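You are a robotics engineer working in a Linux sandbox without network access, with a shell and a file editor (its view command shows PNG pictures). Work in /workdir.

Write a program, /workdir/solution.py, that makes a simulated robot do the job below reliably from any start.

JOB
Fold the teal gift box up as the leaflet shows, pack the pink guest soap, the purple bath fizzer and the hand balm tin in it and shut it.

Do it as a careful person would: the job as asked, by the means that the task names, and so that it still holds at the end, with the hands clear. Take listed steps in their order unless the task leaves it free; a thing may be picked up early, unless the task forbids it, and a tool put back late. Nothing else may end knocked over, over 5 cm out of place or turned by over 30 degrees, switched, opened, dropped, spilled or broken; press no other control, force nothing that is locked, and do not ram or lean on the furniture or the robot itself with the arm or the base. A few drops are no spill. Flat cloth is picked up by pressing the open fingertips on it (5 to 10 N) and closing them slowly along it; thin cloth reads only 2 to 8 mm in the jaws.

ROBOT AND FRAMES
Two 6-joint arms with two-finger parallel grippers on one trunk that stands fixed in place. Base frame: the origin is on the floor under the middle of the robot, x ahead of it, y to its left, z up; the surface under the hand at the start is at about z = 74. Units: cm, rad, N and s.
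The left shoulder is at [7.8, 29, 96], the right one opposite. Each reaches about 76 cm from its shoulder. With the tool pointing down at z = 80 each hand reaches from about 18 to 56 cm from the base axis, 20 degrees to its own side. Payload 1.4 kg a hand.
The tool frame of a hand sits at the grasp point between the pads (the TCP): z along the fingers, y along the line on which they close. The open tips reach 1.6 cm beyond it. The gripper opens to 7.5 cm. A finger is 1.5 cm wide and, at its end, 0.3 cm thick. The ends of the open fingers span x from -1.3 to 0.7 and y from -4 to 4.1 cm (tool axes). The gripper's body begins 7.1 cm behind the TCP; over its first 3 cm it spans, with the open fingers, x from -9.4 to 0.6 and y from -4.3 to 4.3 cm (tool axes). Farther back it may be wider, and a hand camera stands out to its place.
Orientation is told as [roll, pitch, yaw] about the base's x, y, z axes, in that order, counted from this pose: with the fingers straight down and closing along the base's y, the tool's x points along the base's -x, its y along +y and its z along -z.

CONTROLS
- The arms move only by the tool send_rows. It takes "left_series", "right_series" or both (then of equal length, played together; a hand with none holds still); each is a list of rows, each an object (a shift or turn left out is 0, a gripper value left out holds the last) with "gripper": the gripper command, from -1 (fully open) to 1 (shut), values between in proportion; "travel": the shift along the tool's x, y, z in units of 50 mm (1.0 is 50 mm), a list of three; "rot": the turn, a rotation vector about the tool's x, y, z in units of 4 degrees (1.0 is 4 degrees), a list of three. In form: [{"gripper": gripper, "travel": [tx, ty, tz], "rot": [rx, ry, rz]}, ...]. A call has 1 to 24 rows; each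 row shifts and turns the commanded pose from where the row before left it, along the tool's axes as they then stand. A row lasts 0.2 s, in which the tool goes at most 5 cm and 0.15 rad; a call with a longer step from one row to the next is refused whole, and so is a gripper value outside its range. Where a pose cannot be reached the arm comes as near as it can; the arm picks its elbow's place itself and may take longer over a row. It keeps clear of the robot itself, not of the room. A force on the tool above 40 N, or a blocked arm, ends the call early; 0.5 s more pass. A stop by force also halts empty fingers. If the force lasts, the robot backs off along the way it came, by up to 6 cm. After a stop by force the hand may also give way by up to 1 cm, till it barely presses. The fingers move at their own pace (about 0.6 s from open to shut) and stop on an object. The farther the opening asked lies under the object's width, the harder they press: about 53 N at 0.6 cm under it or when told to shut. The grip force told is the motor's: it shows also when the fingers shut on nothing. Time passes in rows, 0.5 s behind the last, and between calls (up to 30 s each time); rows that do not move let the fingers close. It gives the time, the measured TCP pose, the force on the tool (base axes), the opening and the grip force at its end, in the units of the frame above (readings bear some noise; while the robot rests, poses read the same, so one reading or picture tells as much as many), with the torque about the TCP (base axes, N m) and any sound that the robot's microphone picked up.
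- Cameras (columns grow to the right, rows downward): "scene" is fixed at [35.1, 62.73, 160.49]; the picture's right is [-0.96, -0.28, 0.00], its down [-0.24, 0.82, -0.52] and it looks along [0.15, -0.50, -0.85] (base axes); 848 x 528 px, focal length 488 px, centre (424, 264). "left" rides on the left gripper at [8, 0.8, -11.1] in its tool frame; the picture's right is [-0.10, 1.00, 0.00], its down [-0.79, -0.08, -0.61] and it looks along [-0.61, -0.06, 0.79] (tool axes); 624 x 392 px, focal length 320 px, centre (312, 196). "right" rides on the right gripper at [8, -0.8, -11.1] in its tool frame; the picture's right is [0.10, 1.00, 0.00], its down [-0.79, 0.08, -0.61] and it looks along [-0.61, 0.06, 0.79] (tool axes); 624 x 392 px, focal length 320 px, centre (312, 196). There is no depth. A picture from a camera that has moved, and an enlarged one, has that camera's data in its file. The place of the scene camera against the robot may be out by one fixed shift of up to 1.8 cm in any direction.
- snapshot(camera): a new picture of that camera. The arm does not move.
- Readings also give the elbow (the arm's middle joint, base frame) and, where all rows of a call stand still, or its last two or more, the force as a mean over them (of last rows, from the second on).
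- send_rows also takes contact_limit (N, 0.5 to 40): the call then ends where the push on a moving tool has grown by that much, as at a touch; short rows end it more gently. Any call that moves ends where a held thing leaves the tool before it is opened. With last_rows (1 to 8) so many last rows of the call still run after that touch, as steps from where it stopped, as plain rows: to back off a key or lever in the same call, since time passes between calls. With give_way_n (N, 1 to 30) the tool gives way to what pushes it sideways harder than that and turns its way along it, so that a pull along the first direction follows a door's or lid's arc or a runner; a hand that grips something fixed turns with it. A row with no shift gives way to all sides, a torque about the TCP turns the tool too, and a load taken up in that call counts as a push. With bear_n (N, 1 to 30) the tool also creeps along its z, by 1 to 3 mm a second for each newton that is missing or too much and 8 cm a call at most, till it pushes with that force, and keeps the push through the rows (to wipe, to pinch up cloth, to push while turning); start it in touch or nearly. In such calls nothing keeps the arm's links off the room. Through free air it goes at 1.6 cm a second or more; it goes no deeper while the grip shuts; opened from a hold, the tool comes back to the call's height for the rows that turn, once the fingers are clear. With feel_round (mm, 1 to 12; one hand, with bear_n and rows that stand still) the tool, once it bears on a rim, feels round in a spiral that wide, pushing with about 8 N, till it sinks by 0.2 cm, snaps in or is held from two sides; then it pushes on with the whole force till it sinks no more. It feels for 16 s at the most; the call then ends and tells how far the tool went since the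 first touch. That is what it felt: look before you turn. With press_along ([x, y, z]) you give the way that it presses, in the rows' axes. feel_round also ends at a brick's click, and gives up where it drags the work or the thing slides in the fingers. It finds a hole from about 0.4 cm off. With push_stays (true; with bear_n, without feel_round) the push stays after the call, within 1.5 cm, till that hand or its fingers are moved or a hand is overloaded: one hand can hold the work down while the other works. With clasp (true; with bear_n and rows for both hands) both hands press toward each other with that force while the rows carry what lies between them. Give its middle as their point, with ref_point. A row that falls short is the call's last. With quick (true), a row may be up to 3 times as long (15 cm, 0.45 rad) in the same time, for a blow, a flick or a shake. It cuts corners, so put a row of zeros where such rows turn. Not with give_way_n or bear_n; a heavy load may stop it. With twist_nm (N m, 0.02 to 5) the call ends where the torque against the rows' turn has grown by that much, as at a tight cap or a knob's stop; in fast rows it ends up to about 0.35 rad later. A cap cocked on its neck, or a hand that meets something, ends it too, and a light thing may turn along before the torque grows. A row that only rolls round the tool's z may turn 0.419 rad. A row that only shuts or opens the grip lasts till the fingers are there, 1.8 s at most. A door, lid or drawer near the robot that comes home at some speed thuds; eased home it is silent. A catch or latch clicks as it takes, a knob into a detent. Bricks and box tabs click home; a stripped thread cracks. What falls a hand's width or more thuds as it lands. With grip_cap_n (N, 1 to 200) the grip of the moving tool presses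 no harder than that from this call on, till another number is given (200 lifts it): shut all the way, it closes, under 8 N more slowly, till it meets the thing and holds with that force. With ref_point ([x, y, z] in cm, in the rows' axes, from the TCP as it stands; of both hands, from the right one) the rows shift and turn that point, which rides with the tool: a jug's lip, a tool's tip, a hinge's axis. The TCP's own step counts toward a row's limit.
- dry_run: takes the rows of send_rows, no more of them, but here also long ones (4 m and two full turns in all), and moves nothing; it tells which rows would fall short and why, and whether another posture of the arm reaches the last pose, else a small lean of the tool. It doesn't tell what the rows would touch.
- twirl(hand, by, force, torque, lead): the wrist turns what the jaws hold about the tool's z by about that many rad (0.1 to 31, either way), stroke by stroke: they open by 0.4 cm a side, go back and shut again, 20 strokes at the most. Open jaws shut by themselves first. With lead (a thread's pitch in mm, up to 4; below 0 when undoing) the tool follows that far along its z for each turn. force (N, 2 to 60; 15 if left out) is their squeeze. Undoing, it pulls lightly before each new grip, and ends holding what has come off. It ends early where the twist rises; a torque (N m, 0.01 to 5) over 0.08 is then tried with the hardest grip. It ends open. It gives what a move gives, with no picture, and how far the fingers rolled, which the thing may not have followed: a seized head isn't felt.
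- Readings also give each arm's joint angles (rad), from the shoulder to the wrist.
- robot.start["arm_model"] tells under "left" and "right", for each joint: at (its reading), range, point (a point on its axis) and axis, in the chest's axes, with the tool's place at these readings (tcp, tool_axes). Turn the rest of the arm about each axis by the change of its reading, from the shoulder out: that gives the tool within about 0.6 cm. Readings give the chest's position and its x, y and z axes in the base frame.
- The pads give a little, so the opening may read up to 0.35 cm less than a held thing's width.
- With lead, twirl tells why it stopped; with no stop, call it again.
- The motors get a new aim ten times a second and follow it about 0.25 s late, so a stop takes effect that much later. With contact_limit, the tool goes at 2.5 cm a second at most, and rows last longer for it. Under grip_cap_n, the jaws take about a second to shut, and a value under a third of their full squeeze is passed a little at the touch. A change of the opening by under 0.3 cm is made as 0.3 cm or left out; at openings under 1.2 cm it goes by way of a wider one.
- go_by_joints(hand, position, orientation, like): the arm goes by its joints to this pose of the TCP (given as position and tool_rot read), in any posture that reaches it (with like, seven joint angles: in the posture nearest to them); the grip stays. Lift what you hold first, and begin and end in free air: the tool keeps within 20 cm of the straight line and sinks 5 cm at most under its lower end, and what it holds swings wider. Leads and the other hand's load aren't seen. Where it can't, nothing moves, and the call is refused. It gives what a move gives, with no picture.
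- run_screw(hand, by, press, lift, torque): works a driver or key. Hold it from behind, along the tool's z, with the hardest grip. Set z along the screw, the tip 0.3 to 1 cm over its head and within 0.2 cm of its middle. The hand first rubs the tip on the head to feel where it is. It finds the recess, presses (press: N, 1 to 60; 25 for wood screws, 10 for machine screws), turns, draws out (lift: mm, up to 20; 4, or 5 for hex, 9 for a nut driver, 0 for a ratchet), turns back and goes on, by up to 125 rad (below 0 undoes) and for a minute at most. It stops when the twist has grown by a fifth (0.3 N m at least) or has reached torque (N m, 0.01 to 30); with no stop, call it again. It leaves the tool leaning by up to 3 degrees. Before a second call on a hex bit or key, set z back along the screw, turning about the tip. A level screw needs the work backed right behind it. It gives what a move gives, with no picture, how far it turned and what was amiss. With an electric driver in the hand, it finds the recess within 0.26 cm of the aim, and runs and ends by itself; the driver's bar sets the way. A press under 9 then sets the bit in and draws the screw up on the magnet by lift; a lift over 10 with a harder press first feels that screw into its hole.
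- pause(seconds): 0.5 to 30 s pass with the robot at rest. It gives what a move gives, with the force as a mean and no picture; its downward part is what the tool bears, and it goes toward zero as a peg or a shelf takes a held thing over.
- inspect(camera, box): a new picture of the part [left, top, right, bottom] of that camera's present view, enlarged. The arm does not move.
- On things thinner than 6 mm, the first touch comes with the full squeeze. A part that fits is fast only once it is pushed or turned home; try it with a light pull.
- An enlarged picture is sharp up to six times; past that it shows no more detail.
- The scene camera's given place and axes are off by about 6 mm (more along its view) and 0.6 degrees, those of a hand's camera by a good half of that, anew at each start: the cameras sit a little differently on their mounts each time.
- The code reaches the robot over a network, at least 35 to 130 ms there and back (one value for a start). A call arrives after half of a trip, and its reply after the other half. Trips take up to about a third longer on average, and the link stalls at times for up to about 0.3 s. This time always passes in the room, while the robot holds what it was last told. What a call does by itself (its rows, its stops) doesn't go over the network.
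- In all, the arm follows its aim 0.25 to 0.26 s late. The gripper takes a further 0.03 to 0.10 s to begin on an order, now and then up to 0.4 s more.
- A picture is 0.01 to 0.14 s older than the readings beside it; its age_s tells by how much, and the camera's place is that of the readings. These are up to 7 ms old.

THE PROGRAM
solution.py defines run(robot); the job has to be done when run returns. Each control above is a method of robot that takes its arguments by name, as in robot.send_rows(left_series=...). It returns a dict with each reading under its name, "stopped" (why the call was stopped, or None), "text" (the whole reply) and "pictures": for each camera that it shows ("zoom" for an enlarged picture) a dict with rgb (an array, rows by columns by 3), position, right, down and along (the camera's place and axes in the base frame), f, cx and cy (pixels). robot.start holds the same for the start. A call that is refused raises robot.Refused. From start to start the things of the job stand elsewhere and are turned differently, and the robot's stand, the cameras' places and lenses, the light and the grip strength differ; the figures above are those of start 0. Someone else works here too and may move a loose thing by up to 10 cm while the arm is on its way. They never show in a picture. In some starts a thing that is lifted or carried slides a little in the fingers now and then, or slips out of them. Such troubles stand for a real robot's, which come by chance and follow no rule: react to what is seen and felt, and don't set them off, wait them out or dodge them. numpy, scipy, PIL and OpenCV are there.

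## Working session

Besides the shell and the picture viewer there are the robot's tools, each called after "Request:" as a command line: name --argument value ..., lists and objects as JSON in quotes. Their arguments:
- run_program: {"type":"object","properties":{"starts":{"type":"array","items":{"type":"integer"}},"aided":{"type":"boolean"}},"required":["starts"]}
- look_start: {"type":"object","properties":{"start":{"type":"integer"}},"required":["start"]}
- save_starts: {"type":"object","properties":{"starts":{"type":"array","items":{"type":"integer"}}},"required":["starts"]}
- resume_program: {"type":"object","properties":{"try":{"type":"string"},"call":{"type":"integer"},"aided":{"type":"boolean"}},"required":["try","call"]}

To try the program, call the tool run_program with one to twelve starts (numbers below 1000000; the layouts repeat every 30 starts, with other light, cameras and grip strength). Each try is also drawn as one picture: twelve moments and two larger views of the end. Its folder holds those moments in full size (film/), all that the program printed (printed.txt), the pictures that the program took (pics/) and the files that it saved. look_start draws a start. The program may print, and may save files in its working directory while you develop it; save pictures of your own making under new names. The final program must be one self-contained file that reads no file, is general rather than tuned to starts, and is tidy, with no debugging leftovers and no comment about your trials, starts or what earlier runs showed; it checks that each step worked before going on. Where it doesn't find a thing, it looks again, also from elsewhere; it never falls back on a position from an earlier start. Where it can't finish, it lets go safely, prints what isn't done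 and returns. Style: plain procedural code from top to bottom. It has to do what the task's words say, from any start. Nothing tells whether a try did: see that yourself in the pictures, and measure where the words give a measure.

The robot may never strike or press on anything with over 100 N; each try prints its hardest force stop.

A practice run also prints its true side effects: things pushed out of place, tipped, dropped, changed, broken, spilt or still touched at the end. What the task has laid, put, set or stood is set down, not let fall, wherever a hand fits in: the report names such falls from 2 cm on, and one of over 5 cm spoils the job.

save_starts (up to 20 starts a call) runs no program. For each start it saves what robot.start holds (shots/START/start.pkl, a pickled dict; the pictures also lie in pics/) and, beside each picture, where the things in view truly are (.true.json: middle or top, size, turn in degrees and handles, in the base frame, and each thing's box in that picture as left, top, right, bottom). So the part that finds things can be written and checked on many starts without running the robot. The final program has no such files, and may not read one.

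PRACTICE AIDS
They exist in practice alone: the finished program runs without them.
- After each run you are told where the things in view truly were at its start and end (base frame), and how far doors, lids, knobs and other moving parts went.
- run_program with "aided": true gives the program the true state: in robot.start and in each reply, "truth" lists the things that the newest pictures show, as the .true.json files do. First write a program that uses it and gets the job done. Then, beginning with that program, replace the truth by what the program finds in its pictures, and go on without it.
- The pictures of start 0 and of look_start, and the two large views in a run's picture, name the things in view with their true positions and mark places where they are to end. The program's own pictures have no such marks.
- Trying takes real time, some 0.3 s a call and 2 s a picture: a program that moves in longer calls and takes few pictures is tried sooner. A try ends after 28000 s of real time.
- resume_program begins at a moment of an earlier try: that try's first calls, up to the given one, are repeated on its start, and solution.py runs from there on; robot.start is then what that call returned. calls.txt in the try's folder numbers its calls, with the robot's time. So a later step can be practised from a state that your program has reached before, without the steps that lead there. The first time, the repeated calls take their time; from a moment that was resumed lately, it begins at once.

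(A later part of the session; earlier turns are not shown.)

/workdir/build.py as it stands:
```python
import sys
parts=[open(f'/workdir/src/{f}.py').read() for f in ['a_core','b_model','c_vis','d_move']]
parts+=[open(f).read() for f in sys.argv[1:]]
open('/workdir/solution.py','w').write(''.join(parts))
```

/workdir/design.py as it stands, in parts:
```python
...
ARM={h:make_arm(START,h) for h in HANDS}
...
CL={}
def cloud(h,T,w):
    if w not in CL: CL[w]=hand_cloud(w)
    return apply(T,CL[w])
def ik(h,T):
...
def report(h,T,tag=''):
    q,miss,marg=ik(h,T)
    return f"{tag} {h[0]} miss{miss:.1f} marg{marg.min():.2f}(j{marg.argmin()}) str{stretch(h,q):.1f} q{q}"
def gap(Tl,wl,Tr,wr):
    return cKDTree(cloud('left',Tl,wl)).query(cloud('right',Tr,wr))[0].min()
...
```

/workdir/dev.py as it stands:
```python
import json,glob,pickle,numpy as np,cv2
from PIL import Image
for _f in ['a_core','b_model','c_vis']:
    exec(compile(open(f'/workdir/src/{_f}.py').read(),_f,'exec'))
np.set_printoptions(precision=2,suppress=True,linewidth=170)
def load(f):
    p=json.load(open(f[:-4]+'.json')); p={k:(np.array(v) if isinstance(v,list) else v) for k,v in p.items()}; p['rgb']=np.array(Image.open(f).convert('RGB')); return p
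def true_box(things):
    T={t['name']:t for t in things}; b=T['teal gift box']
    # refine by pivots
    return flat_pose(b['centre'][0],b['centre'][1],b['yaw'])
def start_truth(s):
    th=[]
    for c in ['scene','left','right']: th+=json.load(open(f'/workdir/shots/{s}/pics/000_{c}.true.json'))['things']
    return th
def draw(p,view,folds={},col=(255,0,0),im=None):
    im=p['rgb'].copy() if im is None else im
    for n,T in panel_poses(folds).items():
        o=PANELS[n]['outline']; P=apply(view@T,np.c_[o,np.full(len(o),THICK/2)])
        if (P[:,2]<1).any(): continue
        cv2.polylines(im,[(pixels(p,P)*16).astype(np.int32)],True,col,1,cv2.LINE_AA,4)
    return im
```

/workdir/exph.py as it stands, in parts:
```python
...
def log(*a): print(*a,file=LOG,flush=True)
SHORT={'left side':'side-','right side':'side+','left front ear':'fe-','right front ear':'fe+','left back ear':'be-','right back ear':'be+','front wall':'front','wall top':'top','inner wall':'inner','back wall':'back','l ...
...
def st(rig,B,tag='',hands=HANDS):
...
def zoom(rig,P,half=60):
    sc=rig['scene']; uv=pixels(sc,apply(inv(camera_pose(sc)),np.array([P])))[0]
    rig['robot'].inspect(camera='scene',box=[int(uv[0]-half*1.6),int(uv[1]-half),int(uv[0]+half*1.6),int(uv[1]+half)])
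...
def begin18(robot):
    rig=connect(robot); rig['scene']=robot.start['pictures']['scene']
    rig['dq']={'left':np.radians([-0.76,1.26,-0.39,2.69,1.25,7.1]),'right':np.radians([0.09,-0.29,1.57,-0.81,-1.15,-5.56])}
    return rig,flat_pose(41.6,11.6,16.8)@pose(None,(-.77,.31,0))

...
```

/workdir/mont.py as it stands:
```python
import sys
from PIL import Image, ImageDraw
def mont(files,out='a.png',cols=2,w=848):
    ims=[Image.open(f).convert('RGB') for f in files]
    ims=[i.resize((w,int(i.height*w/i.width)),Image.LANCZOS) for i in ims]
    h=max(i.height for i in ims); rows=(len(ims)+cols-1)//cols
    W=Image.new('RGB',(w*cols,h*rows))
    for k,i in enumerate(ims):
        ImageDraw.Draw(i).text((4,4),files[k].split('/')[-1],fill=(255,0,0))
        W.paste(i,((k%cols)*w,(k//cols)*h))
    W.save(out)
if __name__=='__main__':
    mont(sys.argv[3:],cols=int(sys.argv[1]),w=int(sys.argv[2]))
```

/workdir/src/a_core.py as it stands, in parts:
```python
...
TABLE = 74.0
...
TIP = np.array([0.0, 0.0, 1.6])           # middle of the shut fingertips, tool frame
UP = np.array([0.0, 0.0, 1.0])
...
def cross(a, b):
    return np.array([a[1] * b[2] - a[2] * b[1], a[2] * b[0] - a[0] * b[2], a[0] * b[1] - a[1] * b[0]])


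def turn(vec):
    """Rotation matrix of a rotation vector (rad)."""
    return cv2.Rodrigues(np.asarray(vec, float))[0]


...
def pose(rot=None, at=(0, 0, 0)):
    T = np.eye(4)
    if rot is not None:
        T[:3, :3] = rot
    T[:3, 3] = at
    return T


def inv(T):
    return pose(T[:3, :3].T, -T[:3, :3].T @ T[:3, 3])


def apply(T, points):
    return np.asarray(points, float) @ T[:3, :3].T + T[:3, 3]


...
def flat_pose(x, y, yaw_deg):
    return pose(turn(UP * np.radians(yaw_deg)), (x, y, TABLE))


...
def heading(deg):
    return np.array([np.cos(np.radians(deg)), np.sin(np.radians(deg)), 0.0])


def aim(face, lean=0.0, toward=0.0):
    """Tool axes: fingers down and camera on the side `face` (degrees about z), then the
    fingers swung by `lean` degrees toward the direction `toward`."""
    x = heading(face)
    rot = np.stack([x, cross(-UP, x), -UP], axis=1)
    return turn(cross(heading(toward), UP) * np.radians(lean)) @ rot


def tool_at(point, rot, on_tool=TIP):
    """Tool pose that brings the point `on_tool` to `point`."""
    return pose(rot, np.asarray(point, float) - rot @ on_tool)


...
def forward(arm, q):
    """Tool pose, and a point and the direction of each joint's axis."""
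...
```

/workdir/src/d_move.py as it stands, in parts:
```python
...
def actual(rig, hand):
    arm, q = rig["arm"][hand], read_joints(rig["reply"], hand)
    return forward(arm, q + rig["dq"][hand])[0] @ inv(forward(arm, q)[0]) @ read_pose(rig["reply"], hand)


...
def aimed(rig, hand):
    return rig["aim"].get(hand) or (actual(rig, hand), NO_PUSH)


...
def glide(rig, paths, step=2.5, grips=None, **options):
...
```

```bash
cd /workdir && cat >> exph.py <<'EOF'

def ang(rig,n):
    for t in rig['reply']['truth']:
        if 'now' in t and SHORT[t['name'][14:]]==n: return t['now']
    return np.nan
def swing(R,lean,toward): return turn(cross(heading(toward),UP)*np.radians(lean))@R
def lowtip(R,y=0): return np.array([-.55*np.sign(R[2,0]),y,1.6])
def W(B,p,R,F=(0,0,0),tip=TIP): return (B@tool_at(p,R,tip),B[:3,:3]@np.array(F,float))
def tipnow(rig,B,h): return apply(inv(B)@actual(rig,h),rig['tip'][h])
def boxnow(rig,off=(-.77,.31)):
    T={t['name']:t for t in rig['reply']['truth']}
    b=T['teal gift box']; return flat_pose(b['centre'][0]+off[0]*.96-off[1]*.29,b['centre'][1]+off[0]*.29+off[1]*.96,b['yaw'])
def hold(rig,B,h,u,v,face,lean,n=16):
    R=aim(face,lean,face+180); tip=rig['tip'][h]=lowtip(R)
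    glide(rig,{h:[W(B,(u,v,12),R,tip=tip)]},4,{h:5})
    glide(rig,{h:[W(B,(u,v,1.5),R,tip=tip)]},3)
    glide(rig,{h:[W(B,(u,v,.3),R,tip=tip),W(B,(u,v,.3),R,(0,0,-n),tip)]},.8); st(rig,B,'press',[h])
def rise(rig,h,z=14):
    T,F=aimed(rig,h); A=actual(rig,h); U=A.copy(); U[2,3]=TABLE+z
    glide(rig,{h:[A,U]},3)
def lift(rig,B,h,c,out,L,R,r,push=3.5):
    o=heading(out); c=np.array([*c,.13])
    tip=rig['tip'][h]=lowtip(R,2*np.sign(R[:,1]@o))
    V=lambda p,F=(0,0,0): W(B,p,R,F,tip)
    glide(rig,{h:[V(c+o*(L+1)+UP*8)]},4,{h:4})
    glide(rig,{h:[V(c+o*(L+1)+UP*1)]},3)
    glide(rig,{h:[V(c+o*(L+1)-UP*.13),V(c+o*(L+1)-UP*.13,(0,0,-3))]},.5)
    z0=tipnow(rig,B,h)[2]
    p=c+o*L; p[2]=z0
    glide(rig,{h:[V(p,-1.5*o-.7*UP),V(p,-push*o-.7*UP)]},.4); st(rig,B,'in',[h])
    p=tipnow(rig,B,h); c=p-o*L; path=[]
    for a in range(10,81,10):
        t=np.radians(a); d=o*np.cos(t)+UP*np.sin(t); n=UP*np.cos(t)-o*np.sin(t); k=np.clip((a-40)/40,0,1)
        path.append(V(c+d*(L+k*(r-L)),n*min(2,a/8)*5.3/L-d*push*(1-k)))
    glide(rig,{h:path[:4]},1.2); st(rig,B,'up40',[h])
    glide(rig,{h:path[4:]},1.2); st(rig,B,'up80',[h])
    return c+UP*.13
def arc(rig,B,h,c,o,w,r,R,a0,a1,f,step=1.2):
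    path=[]
    for a in np.linspace(a0,a1,int(abs(a1-a0)/12)+2)[1:]:
        t=np.radians(a); d=o*np.cos(t)+w*np.sin(t); n=w*np.cos(t)-o*np.sin(t)
        path.append(W(B,c+d*r-n*.13,R,n*f*(a-a0)/(a1-a0) if a1>a0 else n*0,rig['tip'][h]))
    glide(rig,{h:path},step)
    p=tipnow(rig,B,h)-c
    st(rig,B,f'arc{a1} at{np.degrees(np.arctan2(p@w,p@o))%360:.0f} r{np.hypot(p@w,p@o):.1f}',[h])
EOF
cat > exp.py <<'EOF'

def run(robot):
    rig,B=begin18(robot)
    glide(rig,{'left':[W(B,(0,14,16),aim(130))],'right':[W(B,(-10,-16,16),aim(240))]},4)
    robot.snapshot(camera='scene')
    hold(rig,B,'left',5,3,130,25)
    R=swing(aim(270,35,90),8,0)
    c=lift(rig,B,'right',(-9.65,-4.5),180,5.25,R,4.1)
    a=80
    for amax in (100,115,130,130,140):
        arc(rig,B,'right',c,heading(180),UP,4.1,R,a,amax,2)
        a=amax-65
        arc(rig,B,'right',c,heading(180),UP,4.1,R,amax,a,0)
        rig['reply']=robot.pause(seconds=3); st(rig,B,'wait',[])
    robot.snapshot(camera='right')
    rise(rig,'right',10)
    R=swing(aim(270,20,90),0,90); rig['tip']['right']=TIP
    c=np.array([-9.65,-7.9,2.5]); o=heading(270); w=heading(0)
    glide(rig,{'right':[W(B,c+o*4.5-w*3+UP*6,R),W(B,c+o*4.5-w*3,R)]},3,{'right':0})
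    robot.snapshot(camera='scene')
    a=-25
    for amax in (30,60,100,120,135,150):
        arc(rig,B,'right',c,o,w,4.5,R,a,amax,.7)
        if amax<100: a=amax; continue
        a=amax-75
        arc(rig,B,'right',c,o,w,4.5,R,amax,a,0)
    rise(rig,'right',10)
    robot.snapshot(camera='right'); robot.snapshot(camera='left')
    zoom(rig,apply(B,(-8,-5,3)),60)
EOF
python3 build.py exph.py exp.py; cat > lg.sh <<'EOF'
#!/bin/bash
d=$(ls -d /workdir/runs/* | tail -1); sed -E 's/ +/ /g; s/\[ /[/g; s/ \]/]/g' $d/log.txt
EOF
chmod +x lg.sh
```

```text
(no output)
```

Request:
run_program --starts '[18]' --aided true

```text
start 18: the program ran to its end; ended at 76 s after 44 calls; force stops 0; side effects: wb box is still touched; picture: runs/013_start18/film.png
truly, at the start (base frame, cm): teal gift box middle [41.6, 11.6, 74.1], turned 17.0 degrees; pink guest soap middle [29.4, -14.4, 75.2], turned -113.0 degrees; teal gift box inside top [41.5, 11.8, 74.3], turned 17.0 degrees; purple bath fizzer middle [48.6, -14.2, 75.1], turned 37.0 degrees; hand balm tin middle [52.4, -26.2, 75.0], turned 71.0 degrees; teal gift box left side middle [29.8, 8.0, 74.1], turned to 0.0 degrees (shut 90.0, open 0.0); teal gift box left front ear middle [32.9, -2.3, 74.1], turned to -0.0 degrees (shut 90.0, open 0.0); teal gift box left back ear middle [26.7, 18.3, 74.1], turned to 0.0 degrees (shut 90.0, open 0.0); teal gift box front wall middle [44.7, 1.2, 74.1], turned to -0.0 degrees (shut 90.0, open 0.0); teal gift box back wall middle [38.4, 22.0, 74.1], turned to -0.0 degrees (shut 90.0, open 0.0); teal gift box wall top middle [45.6, -1.6, 74.1], turned to -0.0 degrees (shut 90.0, open 0.0); teal gift box left lid wing middle [24.5, 28.9, 74.1], turned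 to 0.0 degrees (shut 90.0, open 0.0); teal gift box inner wall middle [46.4, -4.4, 74.1], turned to -0.0 degrees (shut 90.0, open 0.0); teal gift box lid middle [35.4, 31.8, 74.1], turned to 0.0 degrees (shut 90.0, open 0.0); teal gift box right side middle [53.3, 15.2, 74.1], turned to 0.0 degrees (shut 90.0, open 0.0); teal gift box right front ear middle [56.5, 4.9, 74.1], turned to -0.0 degrees (shut 90.0, open 0.0)
truly, at the end (base frame, cm): teal gift box middle [41.5, 11.6, 74.1], turned 17.0 degrees; pink guest soap middle [29.4, -14.4, 75.2], turned -113.0 degrees; teal gift box inside top [41.5, 11.8, 74.3], turned 17.0 degrees; purple bath fizzer middle [48.6, -14.2, 75.1], turned 37.0 degrees; hand balm tin middle [52.4, -26.2, 75.0], turned 71.0 degrees; teal gift box right side middle [53.3, 15.2, 74.1], turned to 0.0 degrees (shut 90.0, open 0.0); teal gift box back wall middle [38.4, 22.0, 74.1], turned to 0.0 degrees (shut 90.0, open 0.0); teal gift box right back ear middle [50.2, 25.5, 74.1], turned to 0.0 degrees (shut 90.0, open 0.0); teal gift box front wall middle [44.7, 1.2, 74.2], turned to -0.0 degrees (shut 90.0, open 0.0); teal gift box left front ear middle [32.9, -2.3, 74.2], turned to -0.0 degrees (shut 90.0, open 0.0); teal gift box wall top middle [45.6, -1.6, 74.2], turned to -0.0 degrees (shut 90.0, open 0.0); teal gift box inner wall middle [46.4, -4.4, 74.2], turned to -0.0 degrees (shut 90.0, open 0.0); teal gift box left side middle [29.8, 8.0, 74.2], turned to 0.0 degrees (shut 90.0, open 0.0); teal gift box right front ear middle [56.4, 4.9, 74.2], turned to -0.0 degrees (shut 90.0, open 0.0); teal gift box lid middle [35.4, 31.8, 74.2], turned to -0.0 degrees (shut 90.0, open 0.0); teal gift box left back ear middle [26.6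, 18.3, 74.1], turned to 0.0 degrees (shut 90.0, open 0.0)
truly, parts that move: teal gift box left side turns from 90 (shut) to 0 (open) degrees: 0 at the start, 0 to 0 on the way, 0 at the end; teal gift box left front ear turns from 90 (shut) to 0 (open) degrees: -0 at the start, -0 to -0 on the way, -0 at the end; teal gift box left back ear turns from 90 (shut) to 0 (open) degrees: 0 at the start, 0 to 0 on the way, 0 at the end; teal gift box front wall turns from 90 (shut) to 0 (open) degrees: -0 at the start, -0 to -0 on the way, -0 at the end; teal gift box back wall turns from 90 (shut) to 0 (open) degrees: -0 at the start, -0 to -0 on the way, 0 at the end; teal gift box wall top turns from 90 (shut) to 0 (open) degrees: -0 at the start, -0 to -0 on the way, -0 at the end; teal gift box left lid wing turns from 90 (shut) to 0 (open) degrees: 0 at the start, 0 to 0 on the way, 0 at the end; teal gift box inner wall turns from 90 (shut) to 0 (open) degrees: -0 at the start, -0 to -0 on the way, -0 at the end
```

```bash
cd /workdir && ./lg.sh | sed 's/box\[0.67 -0.28 0.1\] 17 t0//'; ls $(ls -d runs/* | tail -1)/pics/*.png
```

```text
8 press L[4.31 3.32 -0.27] F[0.6 -0.2 -14.2] box[0.77 -0.31 0.1] 17 t0 
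14 in R[-12.32 -4.06 0.93] F[0.6 0.2 -1.]  
16 up40 R[-8.12 -3.92 5.01] F[-0.5 -0.9 1.5]  
18 up80 R[-6.01 -3.82 5.94] F[-0.3 0.1 -0.4]  
19 arc100 at114 r5.3 R[-4.89 -3.97 5.86] F[0.4 0.5 -0.9]  
20 arc35 at31 r4.1 R[-10.6 -4.19 3.21] F[0.4 0.4 -0.6]  
24 wait  
26 arc115 at126 r5.1 R[-4.09 -4.04 5.18] F[-0. 0.1 -0.3]  
28 arc50 at45 r4.0 R[-9.95 -3.99 3.9] F[0. -0.5 0.7]  
31 wait  
33 arc130 at135 r4.7 R[-3.72 -4.3 4.4] F[-0.1 -0.1 -0.3]  
35 arc65 at59 r4.0 R[-9.09 -4.13 4.48] F[0.1 -0.3 0.2]  
38 wait  
40 arc130 at137 r4.9 R[-3.48 -4.19 4.38] F[-0.1 -0.1 -0.2]  
42 arc65 at60 r4.0 R[-9.06 -4.24 4.5] F[0.2 0.1 -0.3]  
46 wait  
48 arc140 at144 r4.5 R[-3.41 -4.29 3.7] F[-0.1 -0. -0.3]  
49 arc75 at74 r4.0 R[-8.2 -4.11 4.9] F[0.6 0.4 -0.4]  
53 wait  
58 arc30 at37 r4.4 R[-6.96 -11.42 2.88] F[-0.1 -0.1 -0.5]  
59 arc60 at66 r4.8 R[-5.3 -9.85 2.94] F[0. 0.1 -0.9]  
60 arc100 at103 r4.6 R[-5.16 -6.85 2.8] F[0. 0.2 -0.7]  
62 arc25 at23 r4.4 R[-7.94 -12. 2.34] F[0.3 0.2 0.5]  
64 arc120 at124 r4.6 R[-5.85 -5.37 2.76] F[-0. 0.1 -0.7]  
66 arc45 at41 r4.4 R[-6.75 -11.25 2.28] F[0.1 0.3 0.8]  
68 arc135 at138 r4.6 R[-6.56 -4.46 2.82] F[0.2 0.2 -1.3]  
70 arc60 at57 r4.4 R[-5.95 -10.3 2.21] F[0.1 0. 1.2]  
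73 arc150 at156 r4.3 R[-7.95 -4. 2.05] F[-0.1 -0.3 1.3]  
75 arc75 at72 r4.3 R[-5.53 -9.24 2.13] F[-0.1 0.1 1.4]  
runs/013_start18/pics/000_left.png
runs/013_start18/pics/000_right.png
runs/013_start18/pics/000_scene.png
runs/013_start18/pics/002_scene.png
runs/013_start18/pics/035_right.png
runs/013_start18/pics/038_scene.png
runs/013_start18/pics/053_right.png
runs/013_start18/pics/054_left.png
runs/013_start18/pics/055_zoom.png
```

```bash
cd /workdir && d=runs/013_start18; ls $d/film; cat $d/printed.txt | head; head -c 1500 $d/calls.txt; python3 mont.py 2 700 $d/film/*02*.png $d/pics/035_right.png $d/pics/053_right.png $d/pics/054_left.png
```

```text
00_0s.png
01_3s.png
02_14s.png
03_20s.png
04_26s.png
05_31s.png
06_46s.png
07_53s.png
08_56s.png
09_62s.png
10_75s.png
11_76s.png
1 2.8 s send_rows
2 2.9 s snapshot
3 4.2 s send_rows
4 5.6 s send_rows
5 8.2 s send_rows
6 10.2 s send_rows
7 11.3 s send_rows
8 12.9 s send_rows
9 14.4 s send_rows
10 16.2 s send_rows
11 17.6 s send_rows
12 18.6 s send_rows
13 20.3 s send_rows
14 23.9 s pause
15 25.9 s send_rows
16 27.6 s send_rows
17 31.2 s pause
18 33.2 s send_rows
19 35.0 s send_rows
20 38.5 s pause
21 40.3 s send_rows
22 42.0 s send_rows
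23 45.6 s pause
24 47.6 s send_rows
25 49.4 s send_rows
26 52.9 s pause
27 53.0 s snapshot
28 54.1 s send_rows
29 55.9 s send_rows
30 56.0 s snapshot
31 57.8 s send_rows
32 58.9 s send_rows
33 60.3 s send_rows
34 62.2 s send_rows
35 64.4 s send_rows
36 66.4 s send_rows
37 68.5 s send_rows
38 70.5 s send_rows
39 72.7 s send_rows
40 74.7 s send_rows
41 76.0 s send_rows
42 76.1 s snapshot
43 76.2 s snapshot
44 76.2 s inspect
```

```bash
cd /workdir && d=runs/013_start18; python3 mont.py 2 700 $d/film/02_14s.png $d/pics/035_right.png $d/pics/053_right.png $d/pics/054_left.png
```

```text
(no output)
```

View /workdir/a.png

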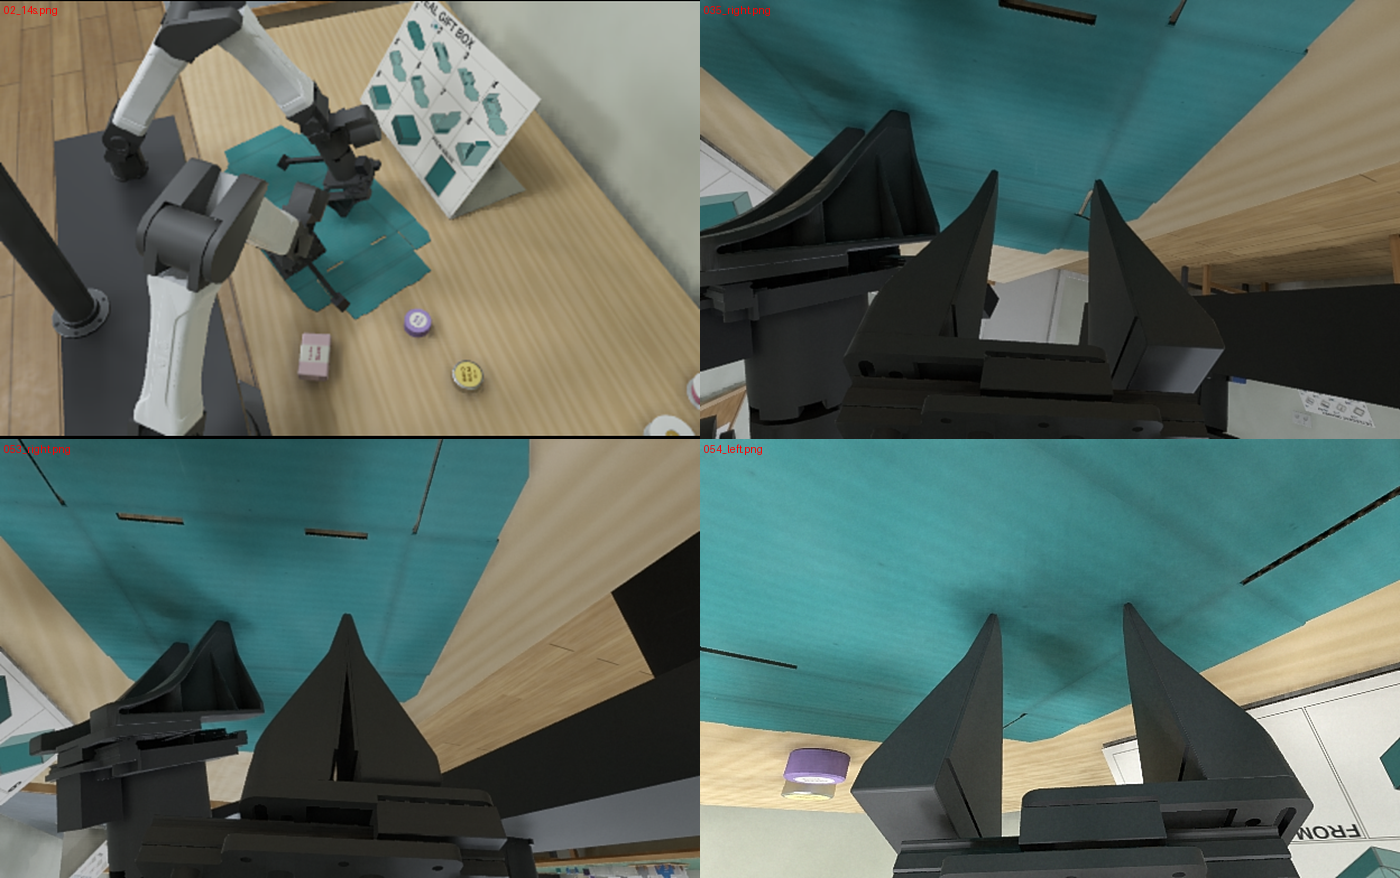

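```bash
cd /workdir && python3 - <<'EOF'
s=open('exph.py').read()
s=s.replace("""    z0=tipnow(rig,B,h)[2]
    p=c+o*L; p[2]=z0
    glide(rig,{h:[V(p,-1.5*o-.7*UP),V(p,-push*o-.7*UP)]},.4); st(rig,B,'in',[h])
""","""    z0=tipnow(rig,B,h)[2]; st(rig,B,'land',[h])
    p=c+o*(L-2.2); p[2]=z0
    glide(rig,{h:[V(p,-2*UP)]},.6); st(rig,B,'slide',[h])
    p=tipnow(rig,B,h)
    glide(rig,{h:[V(p,-push*o-.7*UP)]},.8); st(rig,B,'in',[h])
""")
open('exph.py','w').write(s)
EOF
python3 build.py exph.py exp.py
```

```text
(no output)
```

Request:
run_program --starts '[18]' --aided true

```text
start 18: the program ran to its end; ended at 77 s after 45 calls; force stops 0; side effects: wb box is still touched; picture: runs/014_start18/film.png
truly, at the start (base frame, cm): teal gift box middle [41.6, 11.6, 74.1], turned 17.0 degrees; pink guest soap middle [29.4, -14.4, 75.2], turned -113.0 degrees; teal gift box inside top [41.5, 11.8, 74.3], turned 17.0 degrees; purple bath fizzer middle [48.6, -14.2, 75.1], turned 37.0 degrees; hand balm tin middle [52.4, -26.2, 75.0], turned 71.0 degrees; teal gift box left side middle [29.8, 8.0, 74.1], turned to 0.0 degrees (shut 90.0, open 0.0); teal gift box left front ear middle [32.9, -2.3, 74.1], turned to -0.0 degrees (shut 90.0, open 0.0); teal gift box left back ear middle [26.7, 18.3, 74.1], turned to 0.0 degrees (shut 90.0, open 0.0); teal gift box front wall middle [44.7, 1.2, 74.1], turned to -0.0 degrees (shut 90.0, open 0.0); teal gift box back wall middle [38.4, 22.0, 74.1], turned to -0.0 degrees (shut 90.0, open 0.0); teal gift box wall top middle [45.6, -1.6, 74.1], turned to -0.0 degrees (shut 90.0, open 0.0); teal gift box left lid wing middle [24.5, 28.9, 74.1], turned to 0.0 degrees (shut 90.0, open 0.0);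 teal gift box inner wall middle [46.4, -4.4, 74.1], turned to -0.0 degrees (shut 90.0, open 0.0); teal gift box lid middle [35.4, 31.8, 74.1], turned to 0.0 degrees (shut 90.0, open 0.0); teal gift box right side middle [53.3, 15.2, 74.1], turned to 0.0 degrees (shut 90.0, open 0.0); teal gift box right front ear middle [56.5, 4.9, 74.1], turned to -0.0 degrees (shut 90.0, open 0.0)
truly, at the end (base frame, cm): teal gift box middle [41.5, 11.6, 74.1], turned 17.0 degrees; pink guest soap middle [29.4, -14.4, 75.2], turned -113.0 degrees; teal gift box inside top [41.5, 11.8, 74.3], turned 17.0 degrees; purple bath fizzer middle [48.6, -14.2, 75.1], turned 37.0 degrees; hand balm tin middle [52.4, -26.2, 75.0], turned 71.0 degrees; teal gift box right side middle [53.3, 15.2, 74.1], turned to 0.0 degrees (shut 90.0, open 0.0); teal gift box back wall middle [38.4, 22.0, 74.1], turned to 0.0 degrees (shut 90.0, open 0.0); teal gift box right back ear middle [50.2, 25.5, 74.1], turned to 0.0 degrees (shut 90.0, open 0.0); teal gift box front wall middle [44.7, 1.2, 74.2], turned to -0.0 degrees (shut 90.0, open 0.0); teal gift box left front ear middle [32.9, -2.3, 74.2], turned to 0.0 degrees (shut 90.0, open 0.0); teal gift box wall top middle [45.6, -1.6, 74.2], turned to -0.0 degrees (shut 90.0, open 0.0); teal gift box inner wall middle [46.4, -4.4, 74.2], turned to -0.0 degrees (shut 90.0, open 0.0); teal gift box left side middle [29.8, 8.0, 74.2], turned to 0.5 degrees (shut 90.0, open 0.0); teal gift box right front ear middle [56.4, 4.9, 74.2], turned to -0.0 degrees (shut 90.0, open 0.0); teal gift box lid middle [35.4, 31.8, 74.2], turned to -0.0 degrees (shut 90.0, open 0.0); teal gift box left back ear middle [26.6, 18.3, 74.2], turned to 0.0 degrees (shut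 90.0, open 0.0)
truly, parts that move: teal gift box left side turns from 90 (shut) to 0 (open) degrees: 0 at the start, 0 to 0.6 on the way, 0.5 at the end; teal gift box left front ear turns from 90 (shut) to 0 (open) degrees: -0 at the start, -0 to -0 on the way, 0 at the end; teal gift box left back ear turns from 90 (shut) to 0 (open) degrees: 0 at the start, 0 to 0 on the way, 0 at the end; teal gift box front wall turns from 90 (shut) to 0 (open) degrees: -0 at the start, -0 to -0 on the way, -0 at the end; teal gift box back wall turns from 90 (shut) to 0 (open) degrees: -0 at the start, -0 to -0 on the way, 0 at the end; teal gift box wall top turns from 90 (shut) to 0 (open) degrees: -0 at the start, -0 to -0 on the way, -0 at the end; teal gift box left lid wing turns from 90 (shut) to 0 (open) degrees: 0 at the start, 0 to 0 on the way, 0 at the end; teal gift box inner wall turns from 90 (shut) to 0 (open) degrees: -0 at the start, -0 to -0 on the way, -0 at the end
```

```bash
cd /workdir && ./lg.sh | sed 's/box\[0.77 -0.31 0.1\] 17 t0//'
```

```text
8 press L[4.43 3.49 -0.27] F[0.5 -0.3 -14.1] box[0.67 -0.28 0.1] 17 t0 
13 land R[-16.11 -4.79 -0.09] F[0.2 0.6 -3.2] box[0.67 -0.28 0.1] 17 t0 
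15 slide R[-14.62 -4.63 -0.14] F[2.6 1.2 -4.4] box[0.67 -0.28 0.1] 17 t0 
16 in R[-14.56 -4.57 -0.03] F[4.1 0.7 -2.] box[0.67 -0.28 0.1] 17 t0 
17 up40 R[-10.58 -4.14 4.09] F[-0.2 -1.2 1.5] box[0.67 -0.28 0.1] 17 t0 side-=0.6
19 up80 R[-8.22 -4.22 4.88] F[-0.4 -0.1 -0.] box[0.67 -0.28 0.1] 17 t0 side-=0.6
20 arc100 at114 r5.1 R[-7.18 -4.49 4.78] F[0. 0. -0.5] box[0.67 -0.28 0.1] 17 t0 side-=0.6
21 arc35 at33 r4.0 R[-12.65 -4.56 2.3] F[0.4 0.2 -0.5] box[0.67 -0.28 0.1] 17 t0 side-=0.5
25 wait box[0.67 -0.28 0.1] 17 t0 side-=0.5
27 arc115 at125 r5.1 R[-6.42 -4.5 4.26] F[0.1 -0.1 -0.3] box[0.67 -0.28 0.1] 17 t0 side-=0.5
29 arc50 at45 r4.0 R[-12.19 -4.65 2.93] F[0. -0.2 0.6] box[0.67 -0.28 0.1] 17 t0 side-=0.5
32 wait box[0.67 -0.28 0.1] 17 t0 side-=0.5
34 arc130 at137 r4.8 R[-5.82 -4.74 3.35] F[-0.1 -0.1 -0.] box[0.67 -0.28 0.1] 17 t0 side-=0.5
36 arc65 at61 r3.9 R[-11.19 -4.61 3.48] F[0.1 -0.2 0.6] box[0.67 -0.28 0.1] 17 t0 side-=0.5
40 wait box[0.67 -0.28 0.1] 17 t0 side-=0.5
41 arc130 at137 r4.8 R[-5.81 -4.75 3.4] F[-0.4 -0.2 -0.1] box[0.67 -0.28 0.1] 17 t0 side-=0.5
43 arc65 at60 r3.9 R[-11.26 -4.56 3.54] F[0.2 -0.3 0.6] box[0.67 -0.28 0.1] 17 t0 side-=0.5
47 wait box[0.67 -0.28 0.1] 17 t0 side-=0.5
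49 arc140 at143 r4.6 R[-5.66 -4.85 2.87] F[0.2 0.3 -0.9] box[0.67 -0.28 0.1] 17 t0 side-=0.5
50 arc75 at69 r4.0 R[-10.7 -4.6 3.81] F[0.1 -0.2 0.8] box[0.67 -0.28 0.1] 17 t0 side-=0.5
54 wait box[0.67 -0.28 0.1] 17 t0 side-=0.5
59 arc30 at38 r4.5 R[-6.85 -11.42 2.93] F[0. 0.2 -0.8] box[0.67 -0.28 0.1] 17 t0 side-=0.5
60 arc60 at65 r4.7 R[-5.34 -9.87 2.89] F[-0. 0.3 -0.8] box[0.67 -0.28 0.1] 17 t0 side-=0.5
61 arc100 at105 r4.6 R[-5.18 -6.74 2.84] F[-0.1 0. -0.7] box[0.67 -0.28 0.1] 17 t0 side-=0.5
63 arc25 at22 r4.2 R[-8.08 -11.81 2.21] F[-0.1 -0.1 1.4] box[0.67 -0.28 0.1] 17 t0 side-=0.5
65 arc120 at126 r4.5 R[-5.99 -5.28 2.75] F[-0.2 -0.1 -0.6] box[0.67 -0.28 0.1] 17 t0 side-=0.5
67 arc45 at43 r4.1 R[-6.84 -10.9 2.14] F[-0. -0.1 1.6] box[0.67 -0.28 0.1] 17 t0 side-=0.5
69 arc135 at138 r4.6 R[-6.59 -4.48 2.76] F[0.1 0.1 -1.] box[0.67 -0.28 0.1] 17 t0 side-=0.5
71 arc60 at58 r4.3 R[-5.98 -10.16 2.18] F[0. 0.3 1.1] box[0.67 -0.28 0.1] 17 t0 side-=0.5
74 arc150 at158 r4.2 R[-8.05 -4.03 1.83] F[-0.1 -0.5 2.2] box[0.67 -0.28 0.1] 17 t0 side-=0.5
76 arc75 at73 r4.3 R[-5.58 -9.15 2.18] F[-0. 0.3 1.] box[0.67 -0.28 0.1] 17 t0 side-=0.5
```

```bash
cd /workdir && cat > exp.py <<'EOF'

def run(robot):
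    rig,B=begin18(robot)
    glide(rig,{'left':[W(B,(0,14,16),aim(130))],'right':[W(B,(-10,-16,16),aim(240))]},4)
    robot.snapshot(camera='scene')
    hold(rig,B,'left',7,3,130,25)
    h='right'; o=heading(180); L=5.25
    for ly,lx,push in ((35,8,3.5),(35,3,3.5),(35,3,7),(20,6,3.5),(0,6,3.5),(0,6,7)):
        log('--',ly,lx,push)
        R=swing(aim(270,ly,90),lx,0); c=np.array([-9.65,-4.5,.13])
        tip=rig['tip'][h]=lowtip(R,2.5*np.sign(R[:,1]@o))
        V=lambda p,F=(0,0,0): W(B,p,R,F,tip)
        glide(rig,{h:[V(c+o*(L+1)+UP*4)]},4,{h:5})
        glide(rig,{h:[V(c+o*(L+1)-UP*.13),V(c+o*(L+1)-UP*.13,(0,0,-3))]},1)
        z0=tipnow(rig,B,h)[2]
        p=c+o*(L-2.2); p[2]=z0
        glide(rig,{h:[V(p,-2*UP)]},.6); st(rig,B,'slide',[h])
        p=tipnow(rig,B,h)
        glide(rig,{h:[V(p,-push*o-2*UP)]},.8); st(rig,B,'in',[h])
        for f,z in ((0.5,0),(1.2,.2),(1.8,.5),(2.2,1)):
            glide(rig,{h:[V(p+UP*z,-push*o+f*UP)]},.3); st(rig,B,'up',[h])
            if tipnow(rig,B,h)[0]>p[0]+1: break
        q=tipnow(rig,B,h)
        glide(rig,{h:[V(q),V(q+o*2.5+UP)]},1.5); st(rig,B,'off',[])
EOF
python3 build.py exph.py exp.py
```

```text
(no output)
```

Request:
run_program --starts '[18]' --aided true

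```text
start 18: the program ran to its end; ended at 71 s after 53 calls; force stops 0; side effects: wb box is still touched; picture: runs/015_start18/film.png
truly, at the start (base frame, cm): teal gift box middle [41.6, 11.6, 74.1], turned 17.0 degrees; pink guest soap middle [29.4, -14.4, 75.2], turned -113.0 degrees; teal gift box inside top [41.5, 11.8, 74.3], turned 17.0 degrees; purple bath fizzer middle [48.6, -14.2, 75.1], turned 37.0 degrees; hand balm tin middle [52.4, -26.2, 75.0], turned 71.0 degrees; teal gift box left side middle [29.8, 8.0, 74.1], turned to 0.0 degrees (shut 90.0, open 0.0); teal gift box left front ear middle [32.9, -2.3, 74.1], turned to -0.0 degrees (shut 90.0, open 0.0); teal gift box left back ear middle [26.7, 18.3, 74.1], turned to 0.0 degrees (shut 90.0, open 0.0); teal gift box front wall middle [44.7, 1.2, 74.1], turned to -0.0 degrees (shut 90.0, open 0.0); teal gift box back wall middle [38.4, 22.0, 74.1], turned to -0.0 degrees (shut 90.0, open 0.0); teal gift box wall top middle [45.6, -1.6, 74.1], turned to -0.0 degrees (shut 90.0, open 0.0); teal gift box left lid wing middle [24.5, 28.9, 74.1], turned to 0.0 degrees (shut 90.0, open 0.0); teal gift box inner wall middle [46.4, -4.4, 74.1], turned to -0.0 degrees (shut 90.0, open 0.0); teal gift box lid middle [35.4, 31.8, 74.1], turned to 0.0 degrees (shut 90.0, open 0.0); teal gift box right side middle [53.3, 15.2, 74.1], turned to 0.0 degrees (shut 90.0, open 0.0); teal gift box right front ear middle [56.5, 4.9, 74.1], turned to -0.0 degrees (shut 90.0, open 0.0)
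truly, at the end (base frame, cm): teal gift box middle [41.8, 11.6, 74.1], turned 18.0 degrees; pink guest soap middle [29.4, -14.4, 75.2], turned -113.0 degrees; teal gift box inside top [41.7, 11.8, 74.3], turned 18.0 degrees; purple bath fizzer middle [48.6, -14.2, 75.1], turned 37.0 degrees; hand balm tin middle [52.4, -26.2, 75.0], turned 71.0 degrees; teal gift box left side middle [30.0, 7.9, 74.2], turned to 0.9 degrees (shut 90.0, open 0.0); teal gift box right side middle [53.5, 15.3, 74.2], turned to 0.0 degrees (shut 90.0, open 0.0); teal gift box left front ear middle [33.3, -2.3, 74.2], turned to 0.0 degrees (shut 90.0, open 0.0); teal gift box right back ear middle [50.2, 25.6, 74.2], turned to 0.0 degrees (shut 90.0, open 0.0); teal gift box back wall middle [38.5, 21.9, 74.1], turned to 0.0 degrees (shut 90.0, open 0.0); teal gift box left back ear middle [26.8, 18.2, 74.2], turned to 0.0 degrees (shut 90.0, open 0.0); teal gift box front wall middle [45.0, 1.3, 74.2], turned to 0.0 degrees (shut 90.0, open 0.0); teal gift box right front ear middle [56.7, 5.1, 74.2], turned to 0.0 degrees (shut 90.0, open 0.0); teal gift box wall top middle [45.9, -1.5, 74.2], turned to -0.0 degrees (shut 90.0, open 0.0); teal gift box inner wall middle [46.8, -4.3, 74.2], turned to -0.0 degrees (shut 90.0, open 0.0); teal gift box right lid wing middle [46.0, 35.5, 74.2], turned to 0.0 degrees (shut 90.0, open 0.0)
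truly, parts that move: teal gift box left side turns from 90 (shut) to 0 (open) degrees: 0 at the start, 0 to 6.2 on the way, 0.9 at the end; teal gift box left front ear turns from 90 (shut) to 0 (open) degrees: -0 at the start, -0 to -0 on the way, 0 at the end; teal gift box left back ear turns from 90 (shut) to 0 (open) degrees: 0 at the start, 0 to 0 on the way, 0 at the end; teal gift box front wall turns from 90 (shut) to 0 (open) degrees: -0 at the start, -0 to -0 on the way, 0 at the end; teal gift box back wall turns from 90 (shut) to 0 (open) degrees: -0 at the start, -0 to -0 on the way, 0 at the end; teal gift box wall top turns from 90 (shut) to 0 (open) degrees: -0 at the start, -0 to -0 on the way, -0 at the end; teal gift box left lid wing turns from 90 (shut) to 0 (open) degrees: 0 at the start, 0 to 0 on the way, 0 at the end; teal gift box inner wall turns from 90 (shut) to 0 (open) degrees: -0 at the start, -0 to -0 on the way, -0 at the end
STOP ['right hand out of reach, approached as far as the arm can: row 1 (row 1: the arm would meet the other arm; short by 0.4 cm and 0.0 rad)']
STOP ['right hand out of reach, approached as far as the arm can: row 1 (row 1: the arm would meet the other arm; short by 0.6 cm and 0.017 rad)']
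STOP ['right hand out of reach, approached as far as the arm can: row 1 (row 1: the arm would meet the other arm; short by 0.6 cm and 0.017 rad)']
```

```bash
cd /workdir && ./lg.sh | sed 's/box\[0.67 -0.28 0.1\] 17 t0//'
```

```text
8 press L[6.34 3.46 -0.36] F[0.6 -0.3 -14.1]  
-- 35 8 3.5
14 slide R[-14.85 -4.74 -0.2] F[2.8 1.2 -4.5]  
15 in R[-14.55 -4.8 -0.09] F[3.9 0.8 -3.9]  
16 up R[-14.53 -4.75 -0.05] F[3.5 0.5 -0.6]  
17 up R[-14.48 -4.74 -0.01] F[3.3 -0.1 1.] box[0.77 -0.31 0.1] 17 t0 
18 up R[-14.5 -4.75 0.2] F[3. -0.3 2.1] box[0.77 -0.31 0.1] 17 t0 side-=2.6
19 up R[-13.3 -4.14 1.23] F[1. -1.9 3.7] box[0.77 -0.31 0.1] 17 t0 side-=0.5
20 off box[0.77 -0.31 0.1] 17 t0 side-=0.5
-- 35 3 3.5
25 slide R[-14.31 -4.5 0.09] F[1.7 0.3 -3.6] box[0.77 -0.31 0.1] 17 t0 
26 in R[-12.78 -4.49 0.23] F[2. 0. -2.4] box[0.77 -0.31 0.1] 17 t0 
27 up R[-11.6 -4.1 0.66] F[0.3 -0.6 1.4] box[0.77 -0.31 0.1] 17 t0 
28 off box[0.77 -0.31 0.1] 17 t0 
-- 35 3 7
33 slide R[-14.27 -4.54 0.12] F[1.6 0.4 -3.4] box[0.77 -0.31 0.1] 17 t0 
34 in R[-8.86 -3.93 1.35] F[0.3 -0.8 1.1] box[0.77 -0.31 0.1] 17 t0 
36 up R[-8.24 -3.7 1.91] F[-0.4 -0.9 2.2] box[0.77 -0.31 0.1] 17 t0 
38 off box[0.77 -0.31 0.1] 17 t0 
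-- 20 6 3.5
42 slide R[-14.57 -4.64 -0.14] F[2.1 0.5 -3.6] box[0.77 -0.31 0.1] 17 t0 side-=0.3
44 in R[-14.45 -4.63 -0.05] F[4.1 0.4 -3.] box[0.77 -0.31 0.1] 17 t0 
45 up R[-14.44 -4.64 -0.05] F[3.8 0.3 -0.4] box[0.77 -0.31 0.1] 17 t0 
46 up R[-14.42 -4.64 -0.02] F[3.5 0. 1.5] box[0.77 -0.31 0.1] 17 t0 
46 up R[-14.44 -4.66 0.2] F[3.4 -0.1 2.4] box[0.77 -0.31 0.1] 17 t0 side-=2.9
47 up R[-14.41 -4.62 0.64] F[3.2 -0.3 3.5] box[0.77 -0.31 0.1] 17 t0 side-=6.2
49 off box[0.77 -0.31 0.1] 17 t0 side-=0.5
-- 0 6 3.5
54 slide R[-14.51 -4.53 -0.07] F[2.3 -0.5 -3.1] box[0.77 -0.31 0.1] 17 t0 side-=0.3
55 in R[-14.42 -4.47 -0.04] F[3.7 0.1 -2.2] box[0.77 -0.31 0.1] 17 t0 
56 up R[-14.42 -4.48 -0.02] F[3.8 0.2 0.2] box[0.77 -0.31 0.1] 17 t0 
57 up R[-14.39 -4.48 0.04] F[3.5 0.3 1.3] box[0.77 -0.31 0.1] 17 t0 side-=0.3
58 up R[-14.37 -4.5 0.3] F[3.4 0.1 2.1] box[0.77 -0.31 0.1] 17 t0 side-=2.7
58 up R[-13.59 -4.29 1.16] F[2.3 0.2 1.4] box[0.77 -0.31 0.1] 17 t0 side-=0.6
60 off box[0.77 -0.31 0.1] 17 t0 side-=0.6
-- 0 6 7
65 slide R[-14.5 -4.45 -0.09] F[2.5 -0.4 -3.5] box[0.77 -0.31 0.1] 17 t0 side-=0.2
66 in R[-14.28 -4.42 -0.02] F[6.9 -0. -2.] box[0.77 -0.31 0.1] 17 t0 
67 up R[-14.12 -4.6 0.07] F[6.5 0.5 0.1] box[0.96 -0.37 0.1] 18 t0 side-=0.6
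68 up R[-14.12 -4.6 0.06] F[0. -0. 0.1] box[0.96 -0.37 0.1] 18 t0 side-=0.6
69 up R[-14.12 -4.6 0.06] F[0. -0. 0.1] box[0.96 -0.37 0.1] 18 t0 side-=0.6
70 up R[-14.12 -4.6 0.06] F[0. -0. 0.1] box[0.96 -0.37 0.1] 18 t0 side-=0.6
71 off box[0.96 -0.37 0.1] 18 t0 side-=0.9
```

```bash
cd /workdir && cat >> design.py <<'EOF'
def swing(R,lean,toward): return turn(cross(heading(toward),UP)*np.radians(lean))@R
def lowtip(R,y=0): return np.array([-.55*np.sign(R[2,0]),y,1.6])
STIFF=np.array([80.0,80,80,10,10,10])
def commanded(h,T,tip,F,dq=0):
    q=ik(h,T)[0]; _,p,a=forward(ARM[h],q); J=np.cross(a,apply(T,tip)-p)/100
    return forward(ARM[h],q-dq+J@F/STIFF)[0]
def compl(h,T,tip):
    q=ik(h,T)[0]; _,p,a=forward(ARM[h],q); J=np.cross(a,apply(T,tip)-p)/100
    return 100*J.T@(J/STIFF[:,None])
EOF
sed -i 's/^if __name__==.__main__.:/if 0:/' design.py
cat > d4.py <<'EOF'
from design import *
B=flat_pose(41.6,11.6,16.8)@pose(None,(-.77,.31,0))
dq={'left':np.radians([-0.76,1.26,-0.39,2.69,1.25,7.1]),'right':np.radians([0.09,-0.29,1.57,-0.81,-1.15,-5.56])}
Rh=aim(130,25,310); Th=B@tool_at((7,3,.3),Rh,lowtip(Rh)); Ch=commanded('left',Th,lowtip(Rh),np.array([0,0,-16.]),dq['left'])
Ah=commanded('left',Th,lowtip(Rh),np.zeros(3),dq['left'])
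for ly,lx,F in ((0,6,(7,0,-2)),(0,6,(7,0,.5)),(0,6,(7,0,1.2)),(35,3,(7,0,.5)),(0,6,(3.5,0,2.2))):
    R=swing(aim(270,ly,90),lx,0); tip=lowtip(R,2.5*np.sign(R[:,1]@heading(180)))
    T=B@tool_at((-14.5,-4.45,-.09),R,tip); C=commanded('right',T,tip,B[:3,:3]@F,dq['right'])
    a,b=cloud('left',Ch,5),cloud('right',C,5); d,i=cKDTree(a).query(b); k=d.argmin()
    print(ly,F,'cmd-cmd',d.min().round(1),'act-cmd',gap(Ah,5,C,5).round(1),'act',gap(Th,5,T,5).round(1),'L',CL[5][i[k]],'R',CL[5][k], 'off',apply(inv(B)@C,tip))
    if F[0]<4 or ly: print(B[:3,:3].T@compl('right',T,tip)@B[:3,:3])
EOF
python3 d4.py
```

```text
0 (7, 0, -2) cmd-cmd 3.1 act-cmd 5.6 act 8.3 L [  0.6  -4.3 -10.1] R [-8.7 -3.4 -5. ] off [-9.36 -2.99  1.04]
0 (7, 0, 0.5) cmd-cmd 3.2 act-cmd 5.5 act 8.3 L [ -0.65  -4.3  -10.1 ] R [-7.77 -3.4  -4.4 ] off [-9.09 -2.94  1.7 ]
0 (7, 0, 1.2) cmd-cmd 3.3 act-cmd 5.5 act 8.3 L [ -0.65  -4.3  -10.1 ] R [-7.77 -3.4  -4.4 ] off [-9.01 -2.92  1.89]
35 (7, 0, 0.5) cmd-cmd 5.5 act-cmd 6.8 act 10.6 L [-5.65 -4.3  -7.1 ] R [-2.19 -2.99 -0.2 ] off [-7.77 -3.32  2.6 ]
[[0.9  0.14 0.22]
 [0.14 0.54 0.25]
 [0.22 0.25 0.29]]
0 (3.5, 0, 2.2) cmd-cmd 4.4 act-cmd 6.9 act 8.3 L [  0.6  -4.3 -10.1] R [-8.7 -3.4 -5. ] off [-11.44  -3.42   1.37]
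[[0.73 0.19 0.12]
 [0.19 0.74 0.03]
 [0.12 0.03 0.24]]
```

```bash
cd /workdir && cat > d4.py <<'EOF'
from design import *
B=flat_pose(41.6,11.6,16.8)@pose(None,(-.77,.31,0))
for name,Rh,w,ph in (('shut270',swing(aim(270,20,90),30,0),0,(0,0,.3)),('shut180',swing(aim(180,35,0),20,90),0,(0,0,.3)),('two200',aim(200,35,20),5,(0,0,.3)),('two200',aim(200,35,20),5,(-1,-2,.3))):
  Th=B@tool_at(ph,Rh,lowtip(Rh)); Ch=commanded('right',Th,lowtip(Rh),np.array([0,0,-20.])); s=name+report('right',Th)[:32]
  for ly,p,F in ((25,(15,3,0),(-9,0,3)),(25,(14,3,2.5),(-9,0,3)),(25,(9.6,3,4),(-4,0,0)),(25,(6.5,3,2.8),(-3,0,-3))):
    R=swing(aim(90,ly,270),8,180); tip=lowtip(R,2*np.sign(R[:,1]@heading(0)))
    T=B@tool_at(p,R,tip); C=commanded('left',T,tip,B[:3,:3]@F)
    s+=f" | {gap(C,4,Ch,w):.1f} {gap(T,4,Th,w):.1f}"
  print(s, cloud('right',Th,w).min(0))
print(report('left',B@tool_at((15.8,3,0),R,tip)))
EOF
python3 d4.py
```

```text
shut270 r miss0.0 marg1.05(j5) str39.4  | 12.5 10.9 | 11.9 10.3 | 11.1 6.4 | 8.1 3.3 [26.72 -3.76 74.19]
shut180 r miss0.0 marg1.20(j1) str38.9  | 10.1 6.4 | 9.9 5.9 | 9.5 2.0 | 7.7 0.2 [25.3  -1.87 74.2 ]
two200 r miss0.0 marg1.15(j1) str42.0  | 8.3 5.5 | 8.0 5.3 | 7.3 1.3 | 4.5 0.1 [26.44  0.21 74.27]
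two200 r miss0.0 marg1.21(j1) str40.0  | 9.8 6.7 | 9.5 6.7 | 8.7 3.0 | 6.1 0.7 [26.06 -1.99 74.27]
 l miss0.0 marg0.64(j3) str46.9 q[ 0.15  1.06  1.1   0.9   1.12 -1.07]
```

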